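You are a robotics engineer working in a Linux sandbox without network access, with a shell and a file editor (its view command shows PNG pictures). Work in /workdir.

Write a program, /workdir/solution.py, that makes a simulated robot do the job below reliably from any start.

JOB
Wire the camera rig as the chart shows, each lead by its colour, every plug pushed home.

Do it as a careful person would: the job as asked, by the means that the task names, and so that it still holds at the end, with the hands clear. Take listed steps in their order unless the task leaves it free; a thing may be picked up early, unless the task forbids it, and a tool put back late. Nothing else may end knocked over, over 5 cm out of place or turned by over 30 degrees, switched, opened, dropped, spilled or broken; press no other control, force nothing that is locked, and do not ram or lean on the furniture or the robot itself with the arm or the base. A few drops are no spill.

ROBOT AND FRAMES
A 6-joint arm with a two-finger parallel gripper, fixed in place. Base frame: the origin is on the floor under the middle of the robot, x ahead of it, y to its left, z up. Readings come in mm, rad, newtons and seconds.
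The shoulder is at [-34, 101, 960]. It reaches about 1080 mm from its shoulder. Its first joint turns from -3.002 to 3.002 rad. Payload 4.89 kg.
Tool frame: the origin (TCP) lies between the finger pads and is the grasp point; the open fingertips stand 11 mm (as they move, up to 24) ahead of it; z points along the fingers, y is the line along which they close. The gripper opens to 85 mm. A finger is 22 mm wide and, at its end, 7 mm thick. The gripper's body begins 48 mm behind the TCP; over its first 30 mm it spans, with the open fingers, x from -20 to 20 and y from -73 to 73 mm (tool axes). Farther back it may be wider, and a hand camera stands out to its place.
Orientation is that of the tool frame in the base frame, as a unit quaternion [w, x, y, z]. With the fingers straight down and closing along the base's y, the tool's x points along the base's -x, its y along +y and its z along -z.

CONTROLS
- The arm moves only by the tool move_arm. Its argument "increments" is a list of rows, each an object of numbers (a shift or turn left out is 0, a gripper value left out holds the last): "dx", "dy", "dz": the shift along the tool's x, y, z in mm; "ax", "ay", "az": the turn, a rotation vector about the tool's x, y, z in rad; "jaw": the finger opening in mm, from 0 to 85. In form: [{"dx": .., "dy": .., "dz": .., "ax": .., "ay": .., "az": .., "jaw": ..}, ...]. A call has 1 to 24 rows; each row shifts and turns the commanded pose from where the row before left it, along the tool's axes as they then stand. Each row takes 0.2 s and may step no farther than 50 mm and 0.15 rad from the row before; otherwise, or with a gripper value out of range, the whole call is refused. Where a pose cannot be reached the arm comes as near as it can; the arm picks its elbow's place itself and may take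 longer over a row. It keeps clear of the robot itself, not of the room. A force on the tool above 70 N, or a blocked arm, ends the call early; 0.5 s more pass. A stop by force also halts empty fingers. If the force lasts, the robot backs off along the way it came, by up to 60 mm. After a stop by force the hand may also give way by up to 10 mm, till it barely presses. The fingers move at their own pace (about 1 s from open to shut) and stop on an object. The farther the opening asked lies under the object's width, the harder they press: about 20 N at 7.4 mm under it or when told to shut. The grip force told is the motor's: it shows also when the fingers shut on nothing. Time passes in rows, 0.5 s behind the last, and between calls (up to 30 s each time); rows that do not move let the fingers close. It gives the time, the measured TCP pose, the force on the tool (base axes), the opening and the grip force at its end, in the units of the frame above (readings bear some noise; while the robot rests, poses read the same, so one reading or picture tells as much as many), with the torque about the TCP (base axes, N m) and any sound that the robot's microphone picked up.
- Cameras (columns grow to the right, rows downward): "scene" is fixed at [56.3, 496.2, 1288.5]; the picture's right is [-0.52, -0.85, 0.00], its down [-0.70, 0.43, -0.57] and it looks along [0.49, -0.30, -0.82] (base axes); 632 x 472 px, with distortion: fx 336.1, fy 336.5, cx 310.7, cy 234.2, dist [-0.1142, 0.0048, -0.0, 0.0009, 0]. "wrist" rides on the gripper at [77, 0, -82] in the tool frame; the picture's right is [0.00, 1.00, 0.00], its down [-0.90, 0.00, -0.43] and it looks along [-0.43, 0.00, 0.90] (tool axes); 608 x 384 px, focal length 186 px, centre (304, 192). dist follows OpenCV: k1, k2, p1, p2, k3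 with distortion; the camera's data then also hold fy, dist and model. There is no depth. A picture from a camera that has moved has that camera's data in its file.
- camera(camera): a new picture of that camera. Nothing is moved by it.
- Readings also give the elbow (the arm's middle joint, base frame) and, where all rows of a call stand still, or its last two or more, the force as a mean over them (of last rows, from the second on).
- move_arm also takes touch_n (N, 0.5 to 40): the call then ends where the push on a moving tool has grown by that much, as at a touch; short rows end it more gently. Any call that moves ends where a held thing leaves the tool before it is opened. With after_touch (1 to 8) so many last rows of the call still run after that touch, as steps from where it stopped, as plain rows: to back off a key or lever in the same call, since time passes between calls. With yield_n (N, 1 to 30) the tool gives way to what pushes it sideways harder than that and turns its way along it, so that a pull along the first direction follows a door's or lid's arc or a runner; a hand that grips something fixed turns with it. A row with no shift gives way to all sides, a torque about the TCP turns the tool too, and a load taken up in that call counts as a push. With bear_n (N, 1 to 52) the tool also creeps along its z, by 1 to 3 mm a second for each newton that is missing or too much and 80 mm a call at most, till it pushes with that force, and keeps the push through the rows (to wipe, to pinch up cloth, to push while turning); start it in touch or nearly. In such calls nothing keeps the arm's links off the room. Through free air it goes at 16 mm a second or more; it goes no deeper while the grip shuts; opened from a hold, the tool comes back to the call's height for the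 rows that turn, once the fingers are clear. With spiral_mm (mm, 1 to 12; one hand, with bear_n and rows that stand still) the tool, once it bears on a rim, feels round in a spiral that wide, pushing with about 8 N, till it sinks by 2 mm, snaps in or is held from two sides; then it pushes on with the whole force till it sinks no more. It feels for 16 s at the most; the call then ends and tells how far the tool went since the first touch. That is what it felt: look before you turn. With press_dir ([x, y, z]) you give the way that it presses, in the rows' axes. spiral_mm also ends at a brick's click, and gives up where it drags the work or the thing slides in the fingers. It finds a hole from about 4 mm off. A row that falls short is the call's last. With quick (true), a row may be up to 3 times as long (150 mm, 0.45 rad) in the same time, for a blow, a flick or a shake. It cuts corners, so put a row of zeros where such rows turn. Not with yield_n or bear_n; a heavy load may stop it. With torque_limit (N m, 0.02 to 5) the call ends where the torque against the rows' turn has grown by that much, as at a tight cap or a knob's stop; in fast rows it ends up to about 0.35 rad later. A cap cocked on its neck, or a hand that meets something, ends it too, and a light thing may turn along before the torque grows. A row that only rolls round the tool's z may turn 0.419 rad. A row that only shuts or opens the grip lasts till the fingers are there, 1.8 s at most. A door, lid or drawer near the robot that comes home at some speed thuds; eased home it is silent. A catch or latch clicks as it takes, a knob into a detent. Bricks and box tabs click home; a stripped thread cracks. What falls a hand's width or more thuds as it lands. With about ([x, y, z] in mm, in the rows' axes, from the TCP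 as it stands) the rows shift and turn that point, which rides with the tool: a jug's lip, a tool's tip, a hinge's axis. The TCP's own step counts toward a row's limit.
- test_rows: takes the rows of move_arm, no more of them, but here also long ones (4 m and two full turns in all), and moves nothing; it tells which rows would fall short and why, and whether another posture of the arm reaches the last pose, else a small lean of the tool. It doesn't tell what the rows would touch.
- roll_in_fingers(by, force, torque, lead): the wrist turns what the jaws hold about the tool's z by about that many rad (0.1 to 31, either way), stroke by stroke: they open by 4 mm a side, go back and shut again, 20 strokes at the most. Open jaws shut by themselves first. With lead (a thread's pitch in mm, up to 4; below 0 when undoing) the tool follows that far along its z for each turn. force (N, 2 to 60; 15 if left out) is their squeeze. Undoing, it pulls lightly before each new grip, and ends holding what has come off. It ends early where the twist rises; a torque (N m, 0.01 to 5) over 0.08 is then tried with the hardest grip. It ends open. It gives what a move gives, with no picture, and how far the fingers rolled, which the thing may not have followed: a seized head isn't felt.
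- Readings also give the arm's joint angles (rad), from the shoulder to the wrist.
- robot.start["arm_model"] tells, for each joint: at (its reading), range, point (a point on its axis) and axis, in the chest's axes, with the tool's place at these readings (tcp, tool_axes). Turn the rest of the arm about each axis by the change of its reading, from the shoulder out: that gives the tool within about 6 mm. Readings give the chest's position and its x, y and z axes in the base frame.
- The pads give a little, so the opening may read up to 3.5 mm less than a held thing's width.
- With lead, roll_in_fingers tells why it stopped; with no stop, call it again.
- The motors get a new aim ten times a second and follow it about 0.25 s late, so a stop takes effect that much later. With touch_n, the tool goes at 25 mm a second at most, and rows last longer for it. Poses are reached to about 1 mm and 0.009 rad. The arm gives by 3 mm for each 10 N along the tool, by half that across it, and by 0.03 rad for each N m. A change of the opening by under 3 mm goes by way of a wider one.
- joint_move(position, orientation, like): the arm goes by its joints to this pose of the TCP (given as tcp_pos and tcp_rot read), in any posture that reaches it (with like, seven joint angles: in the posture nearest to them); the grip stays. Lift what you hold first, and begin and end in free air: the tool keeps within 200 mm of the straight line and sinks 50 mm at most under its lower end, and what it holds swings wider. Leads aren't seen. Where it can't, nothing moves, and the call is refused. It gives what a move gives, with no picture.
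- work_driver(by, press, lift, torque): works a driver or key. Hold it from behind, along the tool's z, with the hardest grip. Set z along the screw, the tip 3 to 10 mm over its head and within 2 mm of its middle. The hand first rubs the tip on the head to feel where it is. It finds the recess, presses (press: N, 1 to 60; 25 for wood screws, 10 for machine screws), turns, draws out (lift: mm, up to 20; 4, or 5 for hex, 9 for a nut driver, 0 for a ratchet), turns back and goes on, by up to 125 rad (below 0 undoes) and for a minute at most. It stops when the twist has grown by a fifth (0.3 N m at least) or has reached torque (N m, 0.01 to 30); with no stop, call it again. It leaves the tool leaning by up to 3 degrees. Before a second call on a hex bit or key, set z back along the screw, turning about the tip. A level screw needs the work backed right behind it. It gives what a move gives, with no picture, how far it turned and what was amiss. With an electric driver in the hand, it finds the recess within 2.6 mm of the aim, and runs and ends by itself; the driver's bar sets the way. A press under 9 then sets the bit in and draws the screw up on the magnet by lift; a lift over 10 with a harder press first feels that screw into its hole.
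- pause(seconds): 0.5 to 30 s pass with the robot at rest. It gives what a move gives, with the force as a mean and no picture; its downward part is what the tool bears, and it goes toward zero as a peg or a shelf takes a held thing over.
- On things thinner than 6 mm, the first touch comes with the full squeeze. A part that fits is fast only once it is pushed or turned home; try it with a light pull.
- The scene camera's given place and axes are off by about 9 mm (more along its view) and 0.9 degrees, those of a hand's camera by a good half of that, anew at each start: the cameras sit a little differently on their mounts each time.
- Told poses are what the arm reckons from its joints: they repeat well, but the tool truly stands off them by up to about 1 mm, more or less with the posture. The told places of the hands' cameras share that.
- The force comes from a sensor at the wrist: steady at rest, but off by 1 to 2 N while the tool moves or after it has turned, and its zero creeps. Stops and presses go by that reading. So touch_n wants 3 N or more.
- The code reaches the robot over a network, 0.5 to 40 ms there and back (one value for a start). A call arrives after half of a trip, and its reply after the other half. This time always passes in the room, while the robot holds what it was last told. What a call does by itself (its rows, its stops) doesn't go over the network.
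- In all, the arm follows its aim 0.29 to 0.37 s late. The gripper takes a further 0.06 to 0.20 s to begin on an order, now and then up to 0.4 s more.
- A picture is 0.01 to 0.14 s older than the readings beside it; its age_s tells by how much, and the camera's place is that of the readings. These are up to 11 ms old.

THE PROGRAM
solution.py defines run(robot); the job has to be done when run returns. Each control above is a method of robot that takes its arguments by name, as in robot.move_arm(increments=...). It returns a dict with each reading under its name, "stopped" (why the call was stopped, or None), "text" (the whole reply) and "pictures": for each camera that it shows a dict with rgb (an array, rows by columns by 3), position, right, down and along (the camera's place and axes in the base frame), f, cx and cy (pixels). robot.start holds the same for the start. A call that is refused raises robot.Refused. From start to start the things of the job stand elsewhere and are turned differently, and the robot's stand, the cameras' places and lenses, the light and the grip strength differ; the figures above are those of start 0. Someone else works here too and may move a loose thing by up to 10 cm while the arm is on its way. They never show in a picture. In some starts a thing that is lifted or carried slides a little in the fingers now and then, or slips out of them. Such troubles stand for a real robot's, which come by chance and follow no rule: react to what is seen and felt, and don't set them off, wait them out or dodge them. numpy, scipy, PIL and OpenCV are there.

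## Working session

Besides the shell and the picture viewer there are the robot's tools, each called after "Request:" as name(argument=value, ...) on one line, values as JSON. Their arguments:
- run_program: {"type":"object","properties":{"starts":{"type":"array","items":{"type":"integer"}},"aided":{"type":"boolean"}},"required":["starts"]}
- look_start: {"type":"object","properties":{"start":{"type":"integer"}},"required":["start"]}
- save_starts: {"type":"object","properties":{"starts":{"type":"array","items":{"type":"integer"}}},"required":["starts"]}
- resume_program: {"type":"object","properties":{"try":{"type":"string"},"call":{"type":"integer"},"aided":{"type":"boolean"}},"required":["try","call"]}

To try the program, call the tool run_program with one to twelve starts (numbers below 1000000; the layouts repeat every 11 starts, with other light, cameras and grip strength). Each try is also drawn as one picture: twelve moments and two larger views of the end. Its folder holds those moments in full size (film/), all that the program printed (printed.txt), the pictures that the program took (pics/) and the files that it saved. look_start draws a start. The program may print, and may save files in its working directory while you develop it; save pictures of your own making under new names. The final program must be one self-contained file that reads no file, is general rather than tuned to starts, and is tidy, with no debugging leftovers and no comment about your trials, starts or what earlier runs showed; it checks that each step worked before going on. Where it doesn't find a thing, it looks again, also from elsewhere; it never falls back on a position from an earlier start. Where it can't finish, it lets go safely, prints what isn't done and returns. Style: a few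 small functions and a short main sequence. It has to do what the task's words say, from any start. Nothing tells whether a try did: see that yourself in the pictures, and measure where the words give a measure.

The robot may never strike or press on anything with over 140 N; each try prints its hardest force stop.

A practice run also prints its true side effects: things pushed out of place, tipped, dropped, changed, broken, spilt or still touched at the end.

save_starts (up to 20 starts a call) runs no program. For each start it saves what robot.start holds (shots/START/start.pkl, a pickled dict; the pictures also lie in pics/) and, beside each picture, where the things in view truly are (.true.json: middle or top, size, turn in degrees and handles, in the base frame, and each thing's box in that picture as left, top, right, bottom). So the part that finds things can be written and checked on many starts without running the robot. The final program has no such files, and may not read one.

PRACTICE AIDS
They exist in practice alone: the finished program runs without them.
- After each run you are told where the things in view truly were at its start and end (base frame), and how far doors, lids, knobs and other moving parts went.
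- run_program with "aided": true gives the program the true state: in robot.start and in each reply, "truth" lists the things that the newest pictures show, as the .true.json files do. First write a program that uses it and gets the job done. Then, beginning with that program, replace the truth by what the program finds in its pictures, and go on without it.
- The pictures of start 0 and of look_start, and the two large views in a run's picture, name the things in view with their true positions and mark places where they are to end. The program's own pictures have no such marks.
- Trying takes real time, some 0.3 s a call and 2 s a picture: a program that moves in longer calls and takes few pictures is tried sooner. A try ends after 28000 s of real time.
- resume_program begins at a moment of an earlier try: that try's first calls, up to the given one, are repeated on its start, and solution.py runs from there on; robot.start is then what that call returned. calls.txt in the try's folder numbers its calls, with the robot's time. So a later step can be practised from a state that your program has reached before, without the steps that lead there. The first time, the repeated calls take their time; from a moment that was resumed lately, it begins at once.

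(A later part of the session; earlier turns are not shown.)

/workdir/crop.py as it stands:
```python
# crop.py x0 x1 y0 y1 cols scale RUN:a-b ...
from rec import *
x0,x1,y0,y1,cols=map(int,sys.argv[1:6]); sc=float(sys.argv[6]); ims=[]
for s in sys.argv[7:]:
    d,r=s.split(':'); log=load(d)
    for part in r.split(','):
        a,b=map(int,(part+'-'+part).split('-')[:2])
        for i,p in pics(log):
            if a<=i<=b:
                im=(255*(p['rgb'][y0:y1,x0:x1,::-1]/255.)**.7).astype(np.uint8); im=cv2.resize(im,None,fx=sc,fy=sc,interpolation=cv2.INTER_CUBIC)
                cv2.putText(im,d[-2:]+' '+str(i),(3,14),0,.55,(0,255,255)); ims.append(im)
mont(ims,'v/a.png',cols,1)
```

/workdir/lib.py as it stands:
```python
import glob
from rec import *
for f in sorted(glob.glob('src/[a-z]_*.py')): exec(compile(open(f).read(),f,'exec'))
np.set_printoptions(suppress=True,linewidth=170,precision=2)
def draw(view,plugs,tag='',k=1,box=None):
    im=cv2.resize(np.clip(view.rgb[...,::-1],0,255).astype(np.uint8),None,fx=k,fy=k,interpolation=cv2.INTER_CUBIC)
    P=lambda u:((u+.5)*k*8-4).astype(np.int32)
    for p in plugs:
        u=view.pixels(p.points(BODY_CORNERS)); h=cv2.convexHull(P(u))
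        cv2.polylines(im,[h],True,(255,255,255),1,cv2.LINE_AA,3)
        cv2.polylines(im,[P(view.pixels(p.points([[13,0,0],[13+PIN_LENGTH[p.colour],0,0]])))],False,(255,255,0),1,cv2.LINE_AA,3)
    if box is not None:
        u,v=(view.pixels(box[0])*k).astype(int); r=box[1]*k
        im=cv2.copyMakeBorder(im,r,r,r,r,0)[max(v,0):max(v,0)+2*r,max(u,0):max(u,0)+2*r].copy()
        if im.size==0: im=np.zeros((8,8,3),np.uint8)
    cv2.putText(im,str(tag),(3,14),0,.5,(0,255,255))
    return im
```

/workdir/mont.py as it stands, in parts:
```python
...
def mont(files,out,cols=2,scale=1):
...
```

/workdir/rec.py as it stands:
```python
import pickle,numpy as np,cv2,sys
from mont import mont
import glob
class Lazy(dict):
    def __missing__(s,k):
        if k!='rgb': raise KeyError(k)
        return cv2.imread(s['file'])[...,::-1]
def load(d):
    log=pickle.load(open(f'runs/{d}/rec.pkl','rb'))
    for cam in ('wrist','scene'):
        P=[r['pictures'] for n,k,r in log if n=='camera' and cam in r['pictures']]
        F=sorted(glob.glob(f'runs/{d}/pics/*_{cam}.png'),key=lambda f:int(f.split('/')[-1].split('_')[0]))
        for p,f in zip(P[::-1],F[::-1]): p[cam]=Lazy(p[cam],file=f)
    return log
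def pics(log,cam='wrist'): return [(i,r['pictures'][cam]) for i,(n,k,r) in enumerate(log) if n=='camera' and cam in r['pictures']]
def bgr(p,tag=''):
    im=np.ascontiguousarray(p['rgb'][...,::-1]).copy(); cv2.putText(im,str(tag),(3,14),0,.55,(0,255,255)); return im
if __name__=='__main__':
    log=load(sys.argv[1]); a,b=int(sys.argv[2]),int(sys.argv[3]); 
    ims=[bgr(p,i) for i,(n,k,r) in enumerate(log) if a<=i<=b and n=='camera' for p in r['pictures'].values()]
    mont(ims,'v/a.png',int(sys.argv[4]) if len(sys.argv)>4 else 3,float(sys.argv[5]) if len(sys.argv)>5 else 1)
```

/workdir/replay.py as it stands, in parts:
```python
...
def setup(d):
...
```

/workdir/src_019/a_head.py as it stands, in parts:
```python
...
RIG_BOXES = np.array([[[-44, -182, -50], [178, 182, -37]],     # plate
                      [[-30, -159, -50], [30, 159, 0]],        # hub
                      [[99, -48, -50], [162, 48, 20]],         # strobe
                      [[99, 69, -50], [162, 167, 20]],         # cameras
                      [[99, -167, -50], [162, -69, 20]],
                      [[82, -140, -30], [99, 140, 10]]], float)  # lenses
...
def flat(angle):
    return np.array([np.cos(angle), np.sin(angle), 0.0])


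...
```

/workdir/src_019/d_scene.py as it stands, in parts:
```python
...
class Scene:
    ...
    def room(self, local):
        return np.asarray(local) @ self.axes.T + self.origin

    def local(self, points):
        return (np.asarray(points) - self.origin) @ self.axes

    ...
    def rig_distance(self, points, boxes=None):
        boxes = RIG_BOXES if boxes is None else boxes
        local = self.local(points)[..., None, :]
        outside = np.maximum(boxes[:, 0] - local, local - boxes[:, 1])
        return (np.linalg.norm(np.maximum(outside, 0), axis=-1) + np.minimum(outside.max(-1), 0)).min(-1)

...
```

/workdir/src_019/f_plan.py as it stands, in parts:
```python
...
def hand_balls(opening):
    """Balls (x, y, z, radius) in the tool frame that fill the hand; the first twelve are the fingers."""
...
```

```bash
cd /workdir && python3 crop.py 0 608 0 384 3 1 019_start32:384-398 019_start30:386-400 019_start35:372-384
```

```text
(no output)
```

View /workdir/v/a.png

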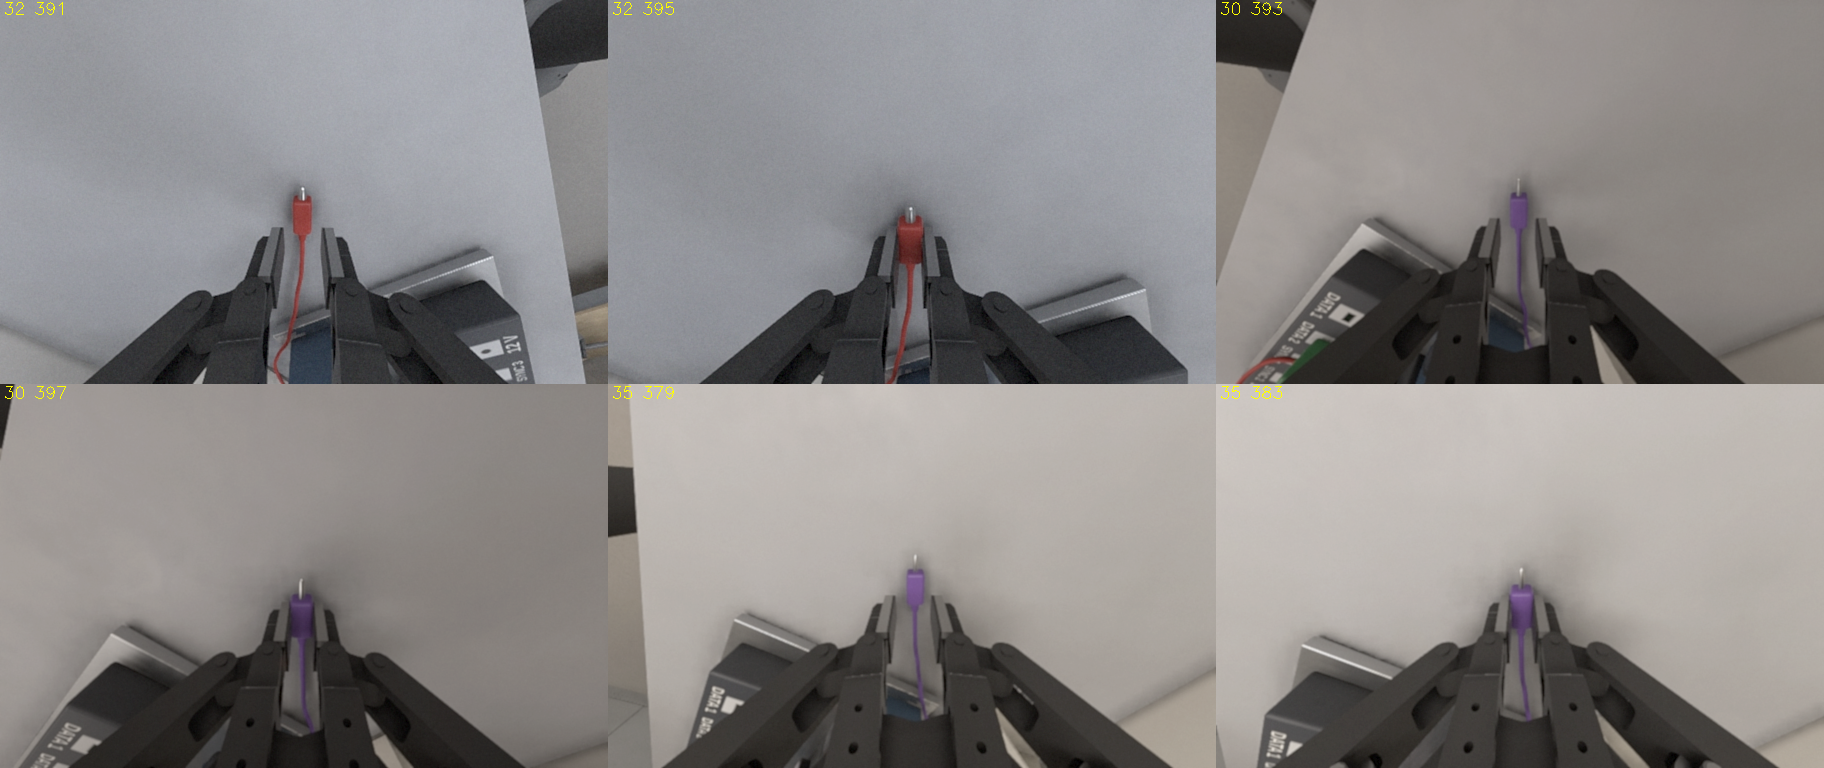

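```bash
cd /workdir && cat > t25.py <<'E'
from replay import *
import glob,os
rows=[]
def posed(r):
    w,x,y,z=r['tcp_rot']; A=Rotation.from_quat([x,y,z,w]).as_matrix(); yaw=np.arctan2(-A[0,1],A[1,1]); lean=np.arctan2(-A[:,2]@flat(yaw),-A[2,2])
    return np.array([*r['tcp_pos'],yaw,lean]),A
for d in sorted(glob.glob('runs/01[459]_start*')):
    d=os.path.basename(d)
    log,P,steps,mount,scene=setup(d)
    for i,(n,k,r) in enumerate(log):
        if n=='move_arm' and k.get('touch_n') in (7,12):
            p,A=posed(r)
            if p[4]<.3: continue
            # points of the rig's device tops in the tool frame
            b=hand_balls(r['width']); pl=b[:,:3]@A.T+p[:3]; g=scene.rig_distance(pl)-b[:,3]
            tip=p[2]-24*np.cos(p[4])-11*np.sin(p[4])-scene.table
            early=bool(r.get('stopped')) and (tip>6.5 or k['touch_n']==12)
            gx=np.stack(np.broadcast_arrays(np.arange(99,163.,2)[:,None],np.r_[np.arange(-167,-68.,2),np.arange(69,168.,2)][None],20.),-1).reshape(-1,3)
            t=(scene.room(gx)-p[:3])@A
            m=np.argmin(np.hypot(t[:,0],t[:,1])+np.clip(-t[:,2]-250,0,None))
            if g[12:].min()<40: rows.append((g[12:].min(),d[1:3]+d[-2:],i,'TOUCH' if early else '',int(np.argmin(g[12:])+12),round(p[4],2),round(tip,1),t[m].round().tolist(),r['force'],r['ft_torque']))
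rows.sort()
for r in rows: print('%.1f'%r[0],*r[1:])
print(hand_balls(23)[12:])
E
python3 t25.py | awk 'NR<70 || /TOUCH/ || /^ ?\[/'
```

```text
-5.2 1413 544  14 0.8 3.1 [-16.0, -37.0, -68.0] [-0.8, -1.4, 1.6] [0.14, -0.08, -0.07]
-5.0 1413 548  14 0.79 3.2 [-16.0, -37.0, -68.0] [-0.8, -1.7, 1.5] [0.19, -0.09, -0.01]
-4.7 1419 885  25 0.8 3.6 [-31.0, -38.0, -83.0] [0.4, -0.7, 1.7] [0.11, 0.08, -0.04]
-4.4 1419 880  25 0.79 3.0 [-32.0, -38.0, -84.0] [0.2, 0.0, 1.2] [0.08, -0.03, 0.0]
-2.7 1419 786  25 0.8 3.2 [-20.0, -35.0, -73.0] [0.3, 1.1, 0.4] [-0.11, 0.03, -0.01]
-2.4 1419 782  25 0.8 2.6 [-25.0, -34.0, -78.0] [-0.4, -0.1, -0.1] [-0.03, -0.05, 0.04]
-1.4 1419 829  14 0.8 2.6 [-19.0, -53.0, -72.0] [0.4, -0.9, -0.1] [0.06, 0.03, -0.07]
-1.3 1419 876  25 0.8 2.4 [-36.0, -39.0, -90.0] [-0.6, 0.5, -1.0] [-0.16, 0.0, 0.09]
-1.2 1419 337  20 1.05 2.5 [-39.0, 11.0, -147.0] [0.6, 0.8, 0.1] [-0.05, 0.04, -0.01]
0.9 1413 540  14 0.8 1.8 [-22.0, -40.0, -76.0] [-0.3, -0.9, 0.8] [0.14, -0.03, 0.01]
1.6 1419 825  14 0.8 2.5 [-23.0, -51.0, -76.0] [0.1, -0.9, 0.1] [0.08, 0.0, -0.03]
2.2 1419 920  16 0.79 3.3 [-51.0, -36.0, -104.0] [0.3, -1.5, 4.4] [0.3, -0.03, -0.03]
2.4 1419 925  16 0.8 3.8 [-52.0, -34.0, -104.0] [0.0, -1.5, 0.9] [0.18, -0.04, -0.08]
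2.7 1528 445  25 0.8 2.7 [-48.0, -18.0, -102.0] [-0.1, 0.3, 0.1] [-0.04, -0.01, 0.0]
2.9 1528 163  25 0.79 2.6 [-46.0, 28.0, -99.0] [0.1, 0.5, 0.8] [-0.11, -0.02, 0.03]
3.1 1416 332  19 0.8 2.1 [-32.0, -26.0, -86.0] [-0.1, -0.2, 0.2] [0.02, -0.01, 0.0]
3.9 1419 333  20 1.05 2.4 [-42.0, 13.0, -153.0] [-0.2, -1.1, -0.7] [0.01, 0.03, -0.06]
4.5 1528 159  25 0.8 2.4 [-47.0, 27.0, -101.0] [-1.0, -1.3, 1.7] [-0.02, -0.21, -0.17]
4.7 1419 821  14 0.8 2.5 [-25.0, -49.0, -79.0] [0.0, -1.6, 0.0] [0.14, 0.0, -0.04]
4.8 1935 387  25 0.8 4.2 [-50.0, -23.0, -101.0] [3.0, 0.2, 0.6] [-0.03, 0.3, 0.19]
5.0 1416 328  19 0.8 2.8 [-36.0, -26.0, -89.0] [0.1, 0.4, -0.3] [0.0, 0.03, 0.02]
5.1 1528 158  25 0.8 3.8 [-48.0, 27.0, -101.0] [-0.3, 0.5, -0.4] [-0.06, 0.03, -0.05]
5.4 1923 344  25 0.79 4.5 [-49.0, -25.0, -99.0] [-0.1, -0.2, 1.3] [0.0, -0.09, -0.02]
5.4 1929 446  25 0.79 4.0 [-56.0, -12.0, -107.0] [0.6, -0.8, -0.6] [0.21, 0.13, -0.03]
5.4 1419 778  25 0.8 2.7 [-37.0, -33.0, -90.0] [0.2, 0.1, 0.0] [-0.03, 0.01, -0.01]
5.4 1522 153  25 0.79 4.5 [-50.0, 23.0, -101.0] [0.1, -4.3, 1.5] [0.51, -0.09, -0.33]
5.4 1923 345  25 0.78 3.5 [-49.0, -25.0, -99.0] [-0.4, 0.9, 4.2] [-0.37, -0.3, 0.03]
5.5 1527 252  25 0.8 2.5 [-50.0, 19.0, -104.0] [-0.3, -0.2, 0.4] [0.06, -0.06, 0.0]
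5.5 1926 1862  17 0.91 1.8 [-36.0, 29.0, -110.0] [-0.1, 0.0, 0.1] [0.02, -0.01, 0.01]
5.5 1525 192  13 0.8 2.8 [-36.0, -174.0, -91.0] [-0.5, -0.5, -0.3] [0.02, -0.04, 0.01]
5.6 1935 388  25 0.79 2.6 [-50.0, -23.0, -103.0] [-0.3, 1.1, 3.3] [-0.39, -0.16, 0.01]
5.6 1522 154  25 0.79 3.1 [-50.0, 25.0, -101.0] [0.9, -1.4, 2.4] [0.3, -0.1, -0.15]
5.8 1528 221  25 0.8 2.5 [-47.0, -54.0, -102.0] [0.6, 0.3, 0.5] [0.01, 0.05, -0.06]
5.9 1926 1910  14 0.8 2.2 [-28.0, -59.0, -82.0] [-0.5, 0.3, 0.6] [0.0, -0.02, 0.0]
6.1 1416 444  16 0.8 2.4 [-43.0, 25.0, -97.0] [0.0, 0.0, 0.1] [0.02, -0.02, 0.0]
6.2 1926 1861  17 0.91 4.4 [-38.0, 29.0, -109.0] [-0.7, -1.4, 1.3] [0.24, -0.13, -0.13]
6.3 1926 96  17 0.8 2.3 [-28.0, 44.0, -82.0] [0.0, -0.4, 0.4] [0.01, 0.02, 0.01]
6.3 1929 447  25 0.79 2.5 [-55.0, -14.0, -109.0] [-0.7, -0.7, 0.1] [0.05, -0.08, -0.08]
6.6 1926 294  25 0.8 2.8 [-32.0, 57.0, -85.0] [0.4, -0.5, 1.8] [0.11, 0.01, 0.02]
6.7 1417 288  25 0.8 4.1 [-47.0, -27.0, -98.0] [-0.8, -1.2, -0.5] [0.11, -0.08, -0.14]
6.7 1932 383 TOUCH 25 0.91 17.9 [-53.0, 20.0, -105.0] [-0.1, -2.3, 1.5] [0.32, -0.07, -0.14]
6.7 1926 2229  17 0.8 2.3 [6.0, 71.0, -48.0] [-0.4, 0.0, 0.2] [0.02, -0.03, -0.02]
7.0 1527 523  19 0.92 2.1 [-40.0, -20.0, -115.0] [0.0, 0.6, 0.6] [-0.09, -0.02, 0.04]
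7.0 1416 326  25 0.8 4.0 [-44.0, -26.0, -96.0] [-3.2, 1.5, 0.5] [-0.17, -0.28, -0.24]
7.1 1935 374 TOUCH 25 0.91 16.0 [-51.0, -21.0, -105.0] [0.5, 0.1, 1.1] [-0.1, 0.0, 0.07]
7.1 1417 290  25 0.8 1.8 [-46.0, -26.0, -101.0] [-0.6, 0.4, 0.1] [-0.04, -0.07, 0.0]
7.1 1926 1909  14 0.8 4.2 [-30.0, -60.0, -81.0] [0.1, -1.1, 1.1] [0.19, 0.12, 0.02]
7.1 1421 256  25 0.8 2.6 [-33.0, 33.0, -87.0] [-0.1, -0.1, -0.7] [0.07, -0.01, -0.02]
7.2 1932 386 TOUCH 25 0.91 17.5 [-53.0, 20.0, -106.0] [-0.3, 0.0, 0.7] [0.05, -0.06, 0.01]
7.2 1926 2228  17 0.8 4.0 [5.0, 70.0, -47.0] [0.5, -0.7, 0.3] [0.06, 0.02, -0.08]
7.2 1935 371 TOUCH 25 0.91 16.4 [-51.0, -21.0, -105.0] [0.0, -0.2, 0.5] [0.01, -0.01, -0.04]
7.3 1930 364 TOUCH 25 0.85 4.0 [-53.0, -6.0, -115.0] [-0.2, 0.9, -0.6] [-0.01, 0.04, 0.07]
7.4 1413 538  25 0.8 3.7 [-30.0, -41.0, -82.0] [0.3, -0.7, 0.2] [0.11, 0.0, -0.08]
7.4 1413 718  16 1.05 2.7 [-16.0, 50.0, -110.0] [0.0, 0.0, 0.2] [0.01, -0.04, 0.0]
7.4 1926 1047  25 0.8 3.9 [-56.0, 14.0, -108.0] [-0.5, -1.8, 1.6] [0.35, -0.07, -0.06]
7.4 1528 220  25 0.8 4.3 [-49.0, -53.0, -100.0] [-0.2, 0.8, -0.5] [-0.17, 0.0, 0.02]
7.5 1417 102 TOUCH 25 0.91 11.2 [-53.0, -7.0, -115.0] [-0.6, 2.7, 1.6] [-0.32, -0.03, -0.1]
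7.6 1926 211  25 0.8 2.8 [-33.0, 32.0, -86.0] [0.3, 0.1, 0.0] [-0.03, 0.03, 0.03]
7.7 1926 1048  25 0.8 2.5 [-56.0, 13.0, -110.0] [0.0, -0.1, 0.6] [0.07, -0.02, 0.01]
7.8 1926 95  17 0.8 4.2 [-30.0, 43.0, -81.0] [0.8, -0.2, -1.6] [0.13, 0.0, 0.09]
7.8 1932 362 TOUCH 25 0.82 5.8 [-52.0, 22.0, -106.0] [-1.5, 0.5, -0.4] [-0.02, -0.08, 0.18]
7.8 1416 284  25 0.8 3.8 [-56.0, -15.0, -109.0] [-3.0, 1.2, 0.8] [-0.17, -0.32, -0.24]
7.8 1923 127  14 0.8 3.8 [4.0, -71.0, -47.0] [1.6, -2.3, 0.5] [0.23, 0.06, -0.23]
7.9 1414 356  14 1.05 4.2 [-50.0, -69.0, -164.0] [0.5, -0.8, 1.7] [0.09, -0.12, -0.04]
7.9 1926 1498  25 0.8 4.1 [-54.0, 18.0, -107.0] [-0.8, -1.3, 1.5] [0.29, -0.08, 0.02]
8.0 1926 1499  25 0.8 2.6 [-53.0, 18.0, -109.0] [-0.2, 0.4, 0.5] [0.01, -0.02, 0.01]
8.0 1923 128  14 0.8 1.9 [4.0, -72.0, -49.0] [0.3, -0.2, -1.0] [0.0, 0.12, -0.03]
8.0 1932 423 TOUCH 25 0.91 16.4 [-52.0, 21.0, -106.0] [0.7, -0.2, -0.4] [-0.03, 0.1, -0.07]
8.0 1926 210  25 0.8 4.0 [-33.0, 32.0, -85.0] [0.6, 0.2, -0.6] [0.0, 0.05, 0.09]
8.0 1417 136 TOUCH 25 0.91 11.5 [-53.0, -8.0, -115.0] [-0.7, 2.5, 1.9] [-0.36, 0.03, -0.09]
8.1 1932 399 TOUCH 25 0.82 5.6 [-52.0, 22.0, -106.0] [-2.2, 0.7, -0.3] [-0.04, -0.13, 0.26]
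8.4 1932 420 TOUCH 25 0.92 16.8 [-52.0, 21.0, -107.0] [-0.4, 0.4, -0.4] [-0.09, -0.01, 0.07]
8.5 1932 436 TOUCH 25 0.82 4.8 [-51.0, 22.0, -107.0] [-4.3, -0.2, 3.0] [0.36, -0.38, 0.44]
8.9 1417 115 TOUCH 25 0.85 3.4 [-54.0, -6.0, -117.0] [-2.1, 1.7, -2.8] [0.09, -0.23, -0.22]
9.8 1930 477 TOUCH 25 0.86 5.7 [-53.0, -13.0, -115.0] [-0.4, 1.4, -0.7] [-0.09, 0.07, 0.07]
10.3 1930 422 TOUCH 25 0.91 13.1 [-46.0, -28.0, -104.0] [0.5, -0.1, -0.2] [0.05, 0.1, 0.0]
10.4 1930 385 TOUCH 25 0.92 13.8 [-46.0, -28.0, -105.0] [0.0, 0.3, -0.9] [0.06, 0.07, -0.01]
10.4 1930 464 TOUCH 19 0.91 6.8 [-40.0, -30.0, -107.0] [-0.2, 1.6, -0.4] [-0.02, 0.03, 0.12]
11.2 1930 438 TOUCH 25 0.85 3.8 [-48.0, -24.0, -110.0] [-0.6, 0.8, -1.0] [-0.02, 0.08, 0.01]
11.3 1930 425 TOUCH 25 0.91 10.4 [-45.0, -29.0, -106.0] [-0.6, 1.4, 1.0] [-0.1, -0.11, 0.02]
11.3 1930 388 TOUCH 25 0.91 11.7 [-45.0, -28.0, -106.0] [-0.3, 1.1, 0.8] [-0.1, -0.04, 0.06]
11.5 1417 81 TOUCH 25 0.86 4.4 [-53.0, -15.0, -117.0] [-2.0, 0.9, -2.0] [0.07, -0.18, -0.16]
11.6 1930 461 TOUCH 19 0.92 9.8 [-41.0, -30.0, -105.0] [0.4, 3.8, -2.4] [0.09, 0.24, 0.35]
11.9 1930 500 TOUCH 25 0.91 9.3 [-49.0, -20.0, -115.0] [0.3, 0.8, -1.1] [0.07, 0.1, 0.11]
12.2 1930 401 TOUCH 25 0.86 5.1 [-45.0, -29.0, -107.0] [-0.4, 1.5, -0.3] [-0.13, 0.04, 0.08]
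12.3 1527 234 TOUCH 25 0.92 10.3 [-46.0, 27.0, -109.0] [0.1, -0.1, -0.5] [-0.04, 0.05, -0.02]
[[   0.    -25.5   -26.     16.  ]
 [   0.    -39.75  -48.     17.  ]
 [   0.    -46.    -72.     22.  ]
 [   0.     25.5   -26.     16.  ]
 [   0.     39.75  -48.     17.  ]
 [   0.     46.    -72.     22.  ]
 [   0.      0.    -64.     24.  ]
 [   0.      0.   -100.     40.  ]
 [   0.      0.   -140.     42.  ]
 [   0.      0.   -190.     46.  ]
 [   0.      0.   -242.     64.  ]
 [  86.      0.    -92.     28.  ]
 [  55.      0.   -112.     22.  ]
 [ -41.      0.    -93.     18.  ]]
```

```bash
cd /workdir && cat > t26.py <<'E'
from replay import *
import glob,os,pickle
def posed(r):
    w,x,y,z=r['tcp_rot']; A=Rotation.from_quat([x,y,z,w]).as_matrix(); yaw=np.arctan2(-A[0,1],A[1,1]); lean=np.arctan2(-A[:,2]@flat(yaw),-A[2,2])
    return np.array([*r['tcp_pos'],yaw,lean]),A
out=[]
for d in sorted(glob.glob('runs/01[459]_start*')):
    d=os.path.basename(d)
    log,P,steps,mount,scene=setup(d)
    for i,(n,k,r) in enumerate(log):
        if n=='move_arm' and k.get('touch_n') in (7,12):
            p,A=posed(r)
            if p[4]<.3: continue
            tip=p[2]-24*np.cos(p[4])-11*np.sin(p[4])-scene.table
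            early=bool(r.get('stopped')) and (tip>6.5 or k['touch_n']==12)
            out.append((d,i,early,bool(r.get('stopped')),tip,scene.local(p[:3]),scene.axes.T@A,r['width'],p[4]))
pickle.dump(out,open('poses.pkl','wb'))
E
python3 t26.py; cat > t27.py <<'E'
from lib import *
import pickle
out=pickle.load(open('poses.pkl','rb'))
res=2.; xs=np.arange(-90,20,res); zs=np.arange(-200,-40,res); ys=np.arange(-60,61,res)
G=np.stack(np.meshgrid(xs,ys,zs,indexing='ij'),-1)
def sd(o):
    L=(G@o[6].T+o[5])[...,None,:]; B=RIG_BOXES[1:5]
    q=np.maximum(B[:,0]-L,L-B[:,1]); return (np.linalg.norm(np.maximum(q,0),axis=-1)+np.minimum(q.max(-1),0)).min(-1)
free=np.zeros(G.shape[:3]); cand=np.zeros(G.shape[:3]); n=0
for o in out:
    if abs(o[5][1])>330: continue
    s=sd(o)
    free+=s<-1.5
    if o[2] and o[3] and s[20:40,20:40,20:60].min()<5: cand+=np.abs(s)<1.5; n+=1; print(o[0],o[1],o[5].round(),round(o[8],2))
ims=[]
for y in (-40,-30,-20,-10,0,10,20,30,40):
    j=list(ys).index(y); im=np.zeros((len(xs),len(zs),3),np.uint8)
    im[...,0]=(free[:,j]>0)*120+np.minimum(free[:,j],12)*10; im[...,2]=np.minimum(cand[:,j]*20,255); im[...,1]=np.minimum(cand[:,j]*10,255)*(free[:,j]==0)
    im=cv2.resize(im,None,fx=7,fy=7,interpolation=0)
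    for z in range(-200,-40,20): cv2.putText(im,str(z),(int((z+200)*3.5),380),0,.4,(255,255,255)); cv2.line(im,(int((z+200)*3.5),0),(int((z+200)*3.5),385),(90,90,90))
    for x in range(-80,20,20): cv2.putText(im,str(x),(0,int((x+90)*3.5)),0,.4,(255,255,255)); cv2.line(im,(0,int((x+90)*3.5)),(560,int((x+90)*3.5)),(90,90,90))
    cv2.putText(im,'y=%d'%y,(250,340),0,.7,(0,255,255)); ims.append(im)
mont(ims,'v/a.png',3,1)
E
python3 t27.py | tail -30
```

```text
014_start17 81 [173. 291. -16.] 0.86
014_start17 102 [172. 290.  -9.] 0.91
014_start17 115 [172. 290. -17.] 0.85
014_start17 136 [173. 290.  -9.] 0.91
015_start27 234 [  57. -269.  -10.] 0.92
019_start30 364 [ 42. 275. -16.] 0.85
019_start30 385 [ 54. 265.  -7.] 0.92
019_start30 388 [ 54. 266.  -9.] 0.91
019_start30 401 [ 59. 266. -15.] 0.86
019_start30 422 [ 58. 265.  -7.] 0.91
019_start30 425 [ 58. 265. -10.] 0.91
019_start30 438 [ 34. 264. -16.] 0.85
019_start30 461 [ 41. 258. -11.] 0.92
019_start30 464 [ 42. 258. -14.] 0.91
019_start30 477 [ 12. 253. -14.] 0.86
019_start30 500 [ 13. 254. -11.] 0.91
019_start32 362 [  79. -275.  -14.] 0.82
019_start32 383 [  78. -275.   -3.] 0.91
019_start32 386 [  78. -275.   -3.] 0.91
019_start32 399 [  80. -275.  -14.] 0.82
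019_start32 420 [  79. -276.   -4.] 0.92
019_start32 423 [  79. -275.   -4.] 0.91
019_start32 436 [  79. -275.  -15.] 0.82
019_start35 371 [ 81. 274.  -4.] 0.91
019_start35 374 [ 81. 274.  -5.] 0.91
```

View /workdir/v/a.png

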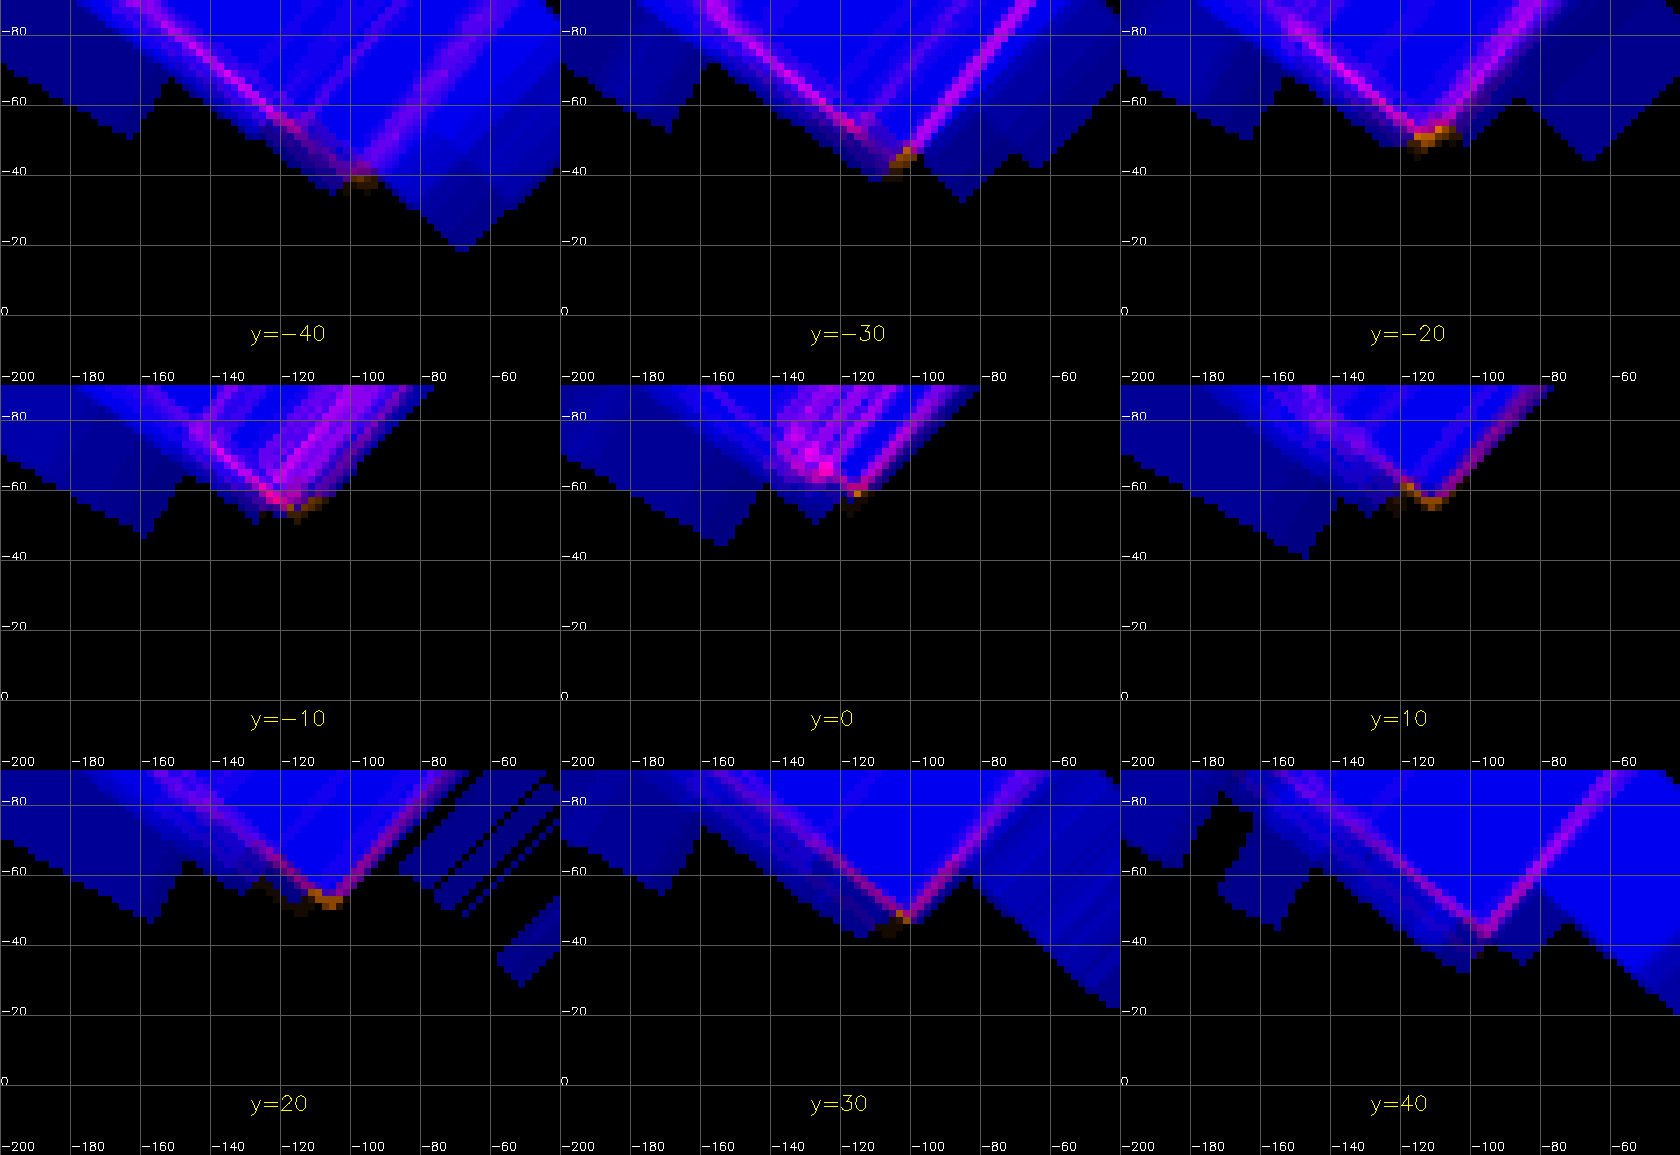

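```bash
cd /workdir && grep -E "^   in .* (1[6-9]|2[0-9])\.[0-9]$" runs/01*/log.txt | cut -c1-150; python3 - <<'E'
import glob,pickle
for f in sorted(glob.glob('runs/01[2459]*/rec.pkl')):
    log=pickle.load(open(f,'rb'))
    w=[(i,r['width']) for i,(n,k,r) in enumerate(log) if n=='move_arm' and k['increments']==[{'jaw':0.0}] and r['width']>15]
    print(f[5:16],w)
E
```

```text
runs/014_start19/log.txt:   in 11 yaw -1.96 snap depth 13.9 sank 14.0 [ 2.  -1.3] 19.6
runs/015_start24/log.txt:   in 7 yaw 1.96 None depth 21.8 sank 20.6 [-0.7 -1. ] 19.6
runs/015_start24/log.txt:   in 7 yaw 1.96 None depth 23.3 sank 5.0 [-0.1 -2.5] 19.6
runs/015_start28/log.txt:   in 5 yaw -1.18 None depth 12.8 sank 2.6 [-8.3  9.3] 19.1
runs/015_start28/log.txt:   in 5 yaw -1.18 None depth 18.1 sank 7.6 [-1.7  1.6] 19.1
012_start0/ [(600, 18.9)]
012_start1/ [(392, 18.3)]
012_start4/ []
012_start7/ [(842, 19.6), (849, 19.6), (879, 19.6), (887, 19.6)]
014_start13 []
014_start14 []
014_start16 [(714, 18.9), (739, 18.9)]
014_start17 []
014_start19 [(162, 15.1), (330, 19.6), (334, 19.6), (338, 19.6)]
014_start20 []
014_start21 []
015_start22 []
015_start24 [(484, 15.6), (513, 19.6), (527, 19.6), (531, 19.6)]
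015_start25 [(272, 15.2)]
015_start27 []
015_start28 [(242, 19.5), (252, 19.1)]
015_start31 []
019_start23 []
019_start26 []
019_start29 []
019_start30 []
019_start32 []
019_start35 [(249, 18.8)]
019_start36 []
```

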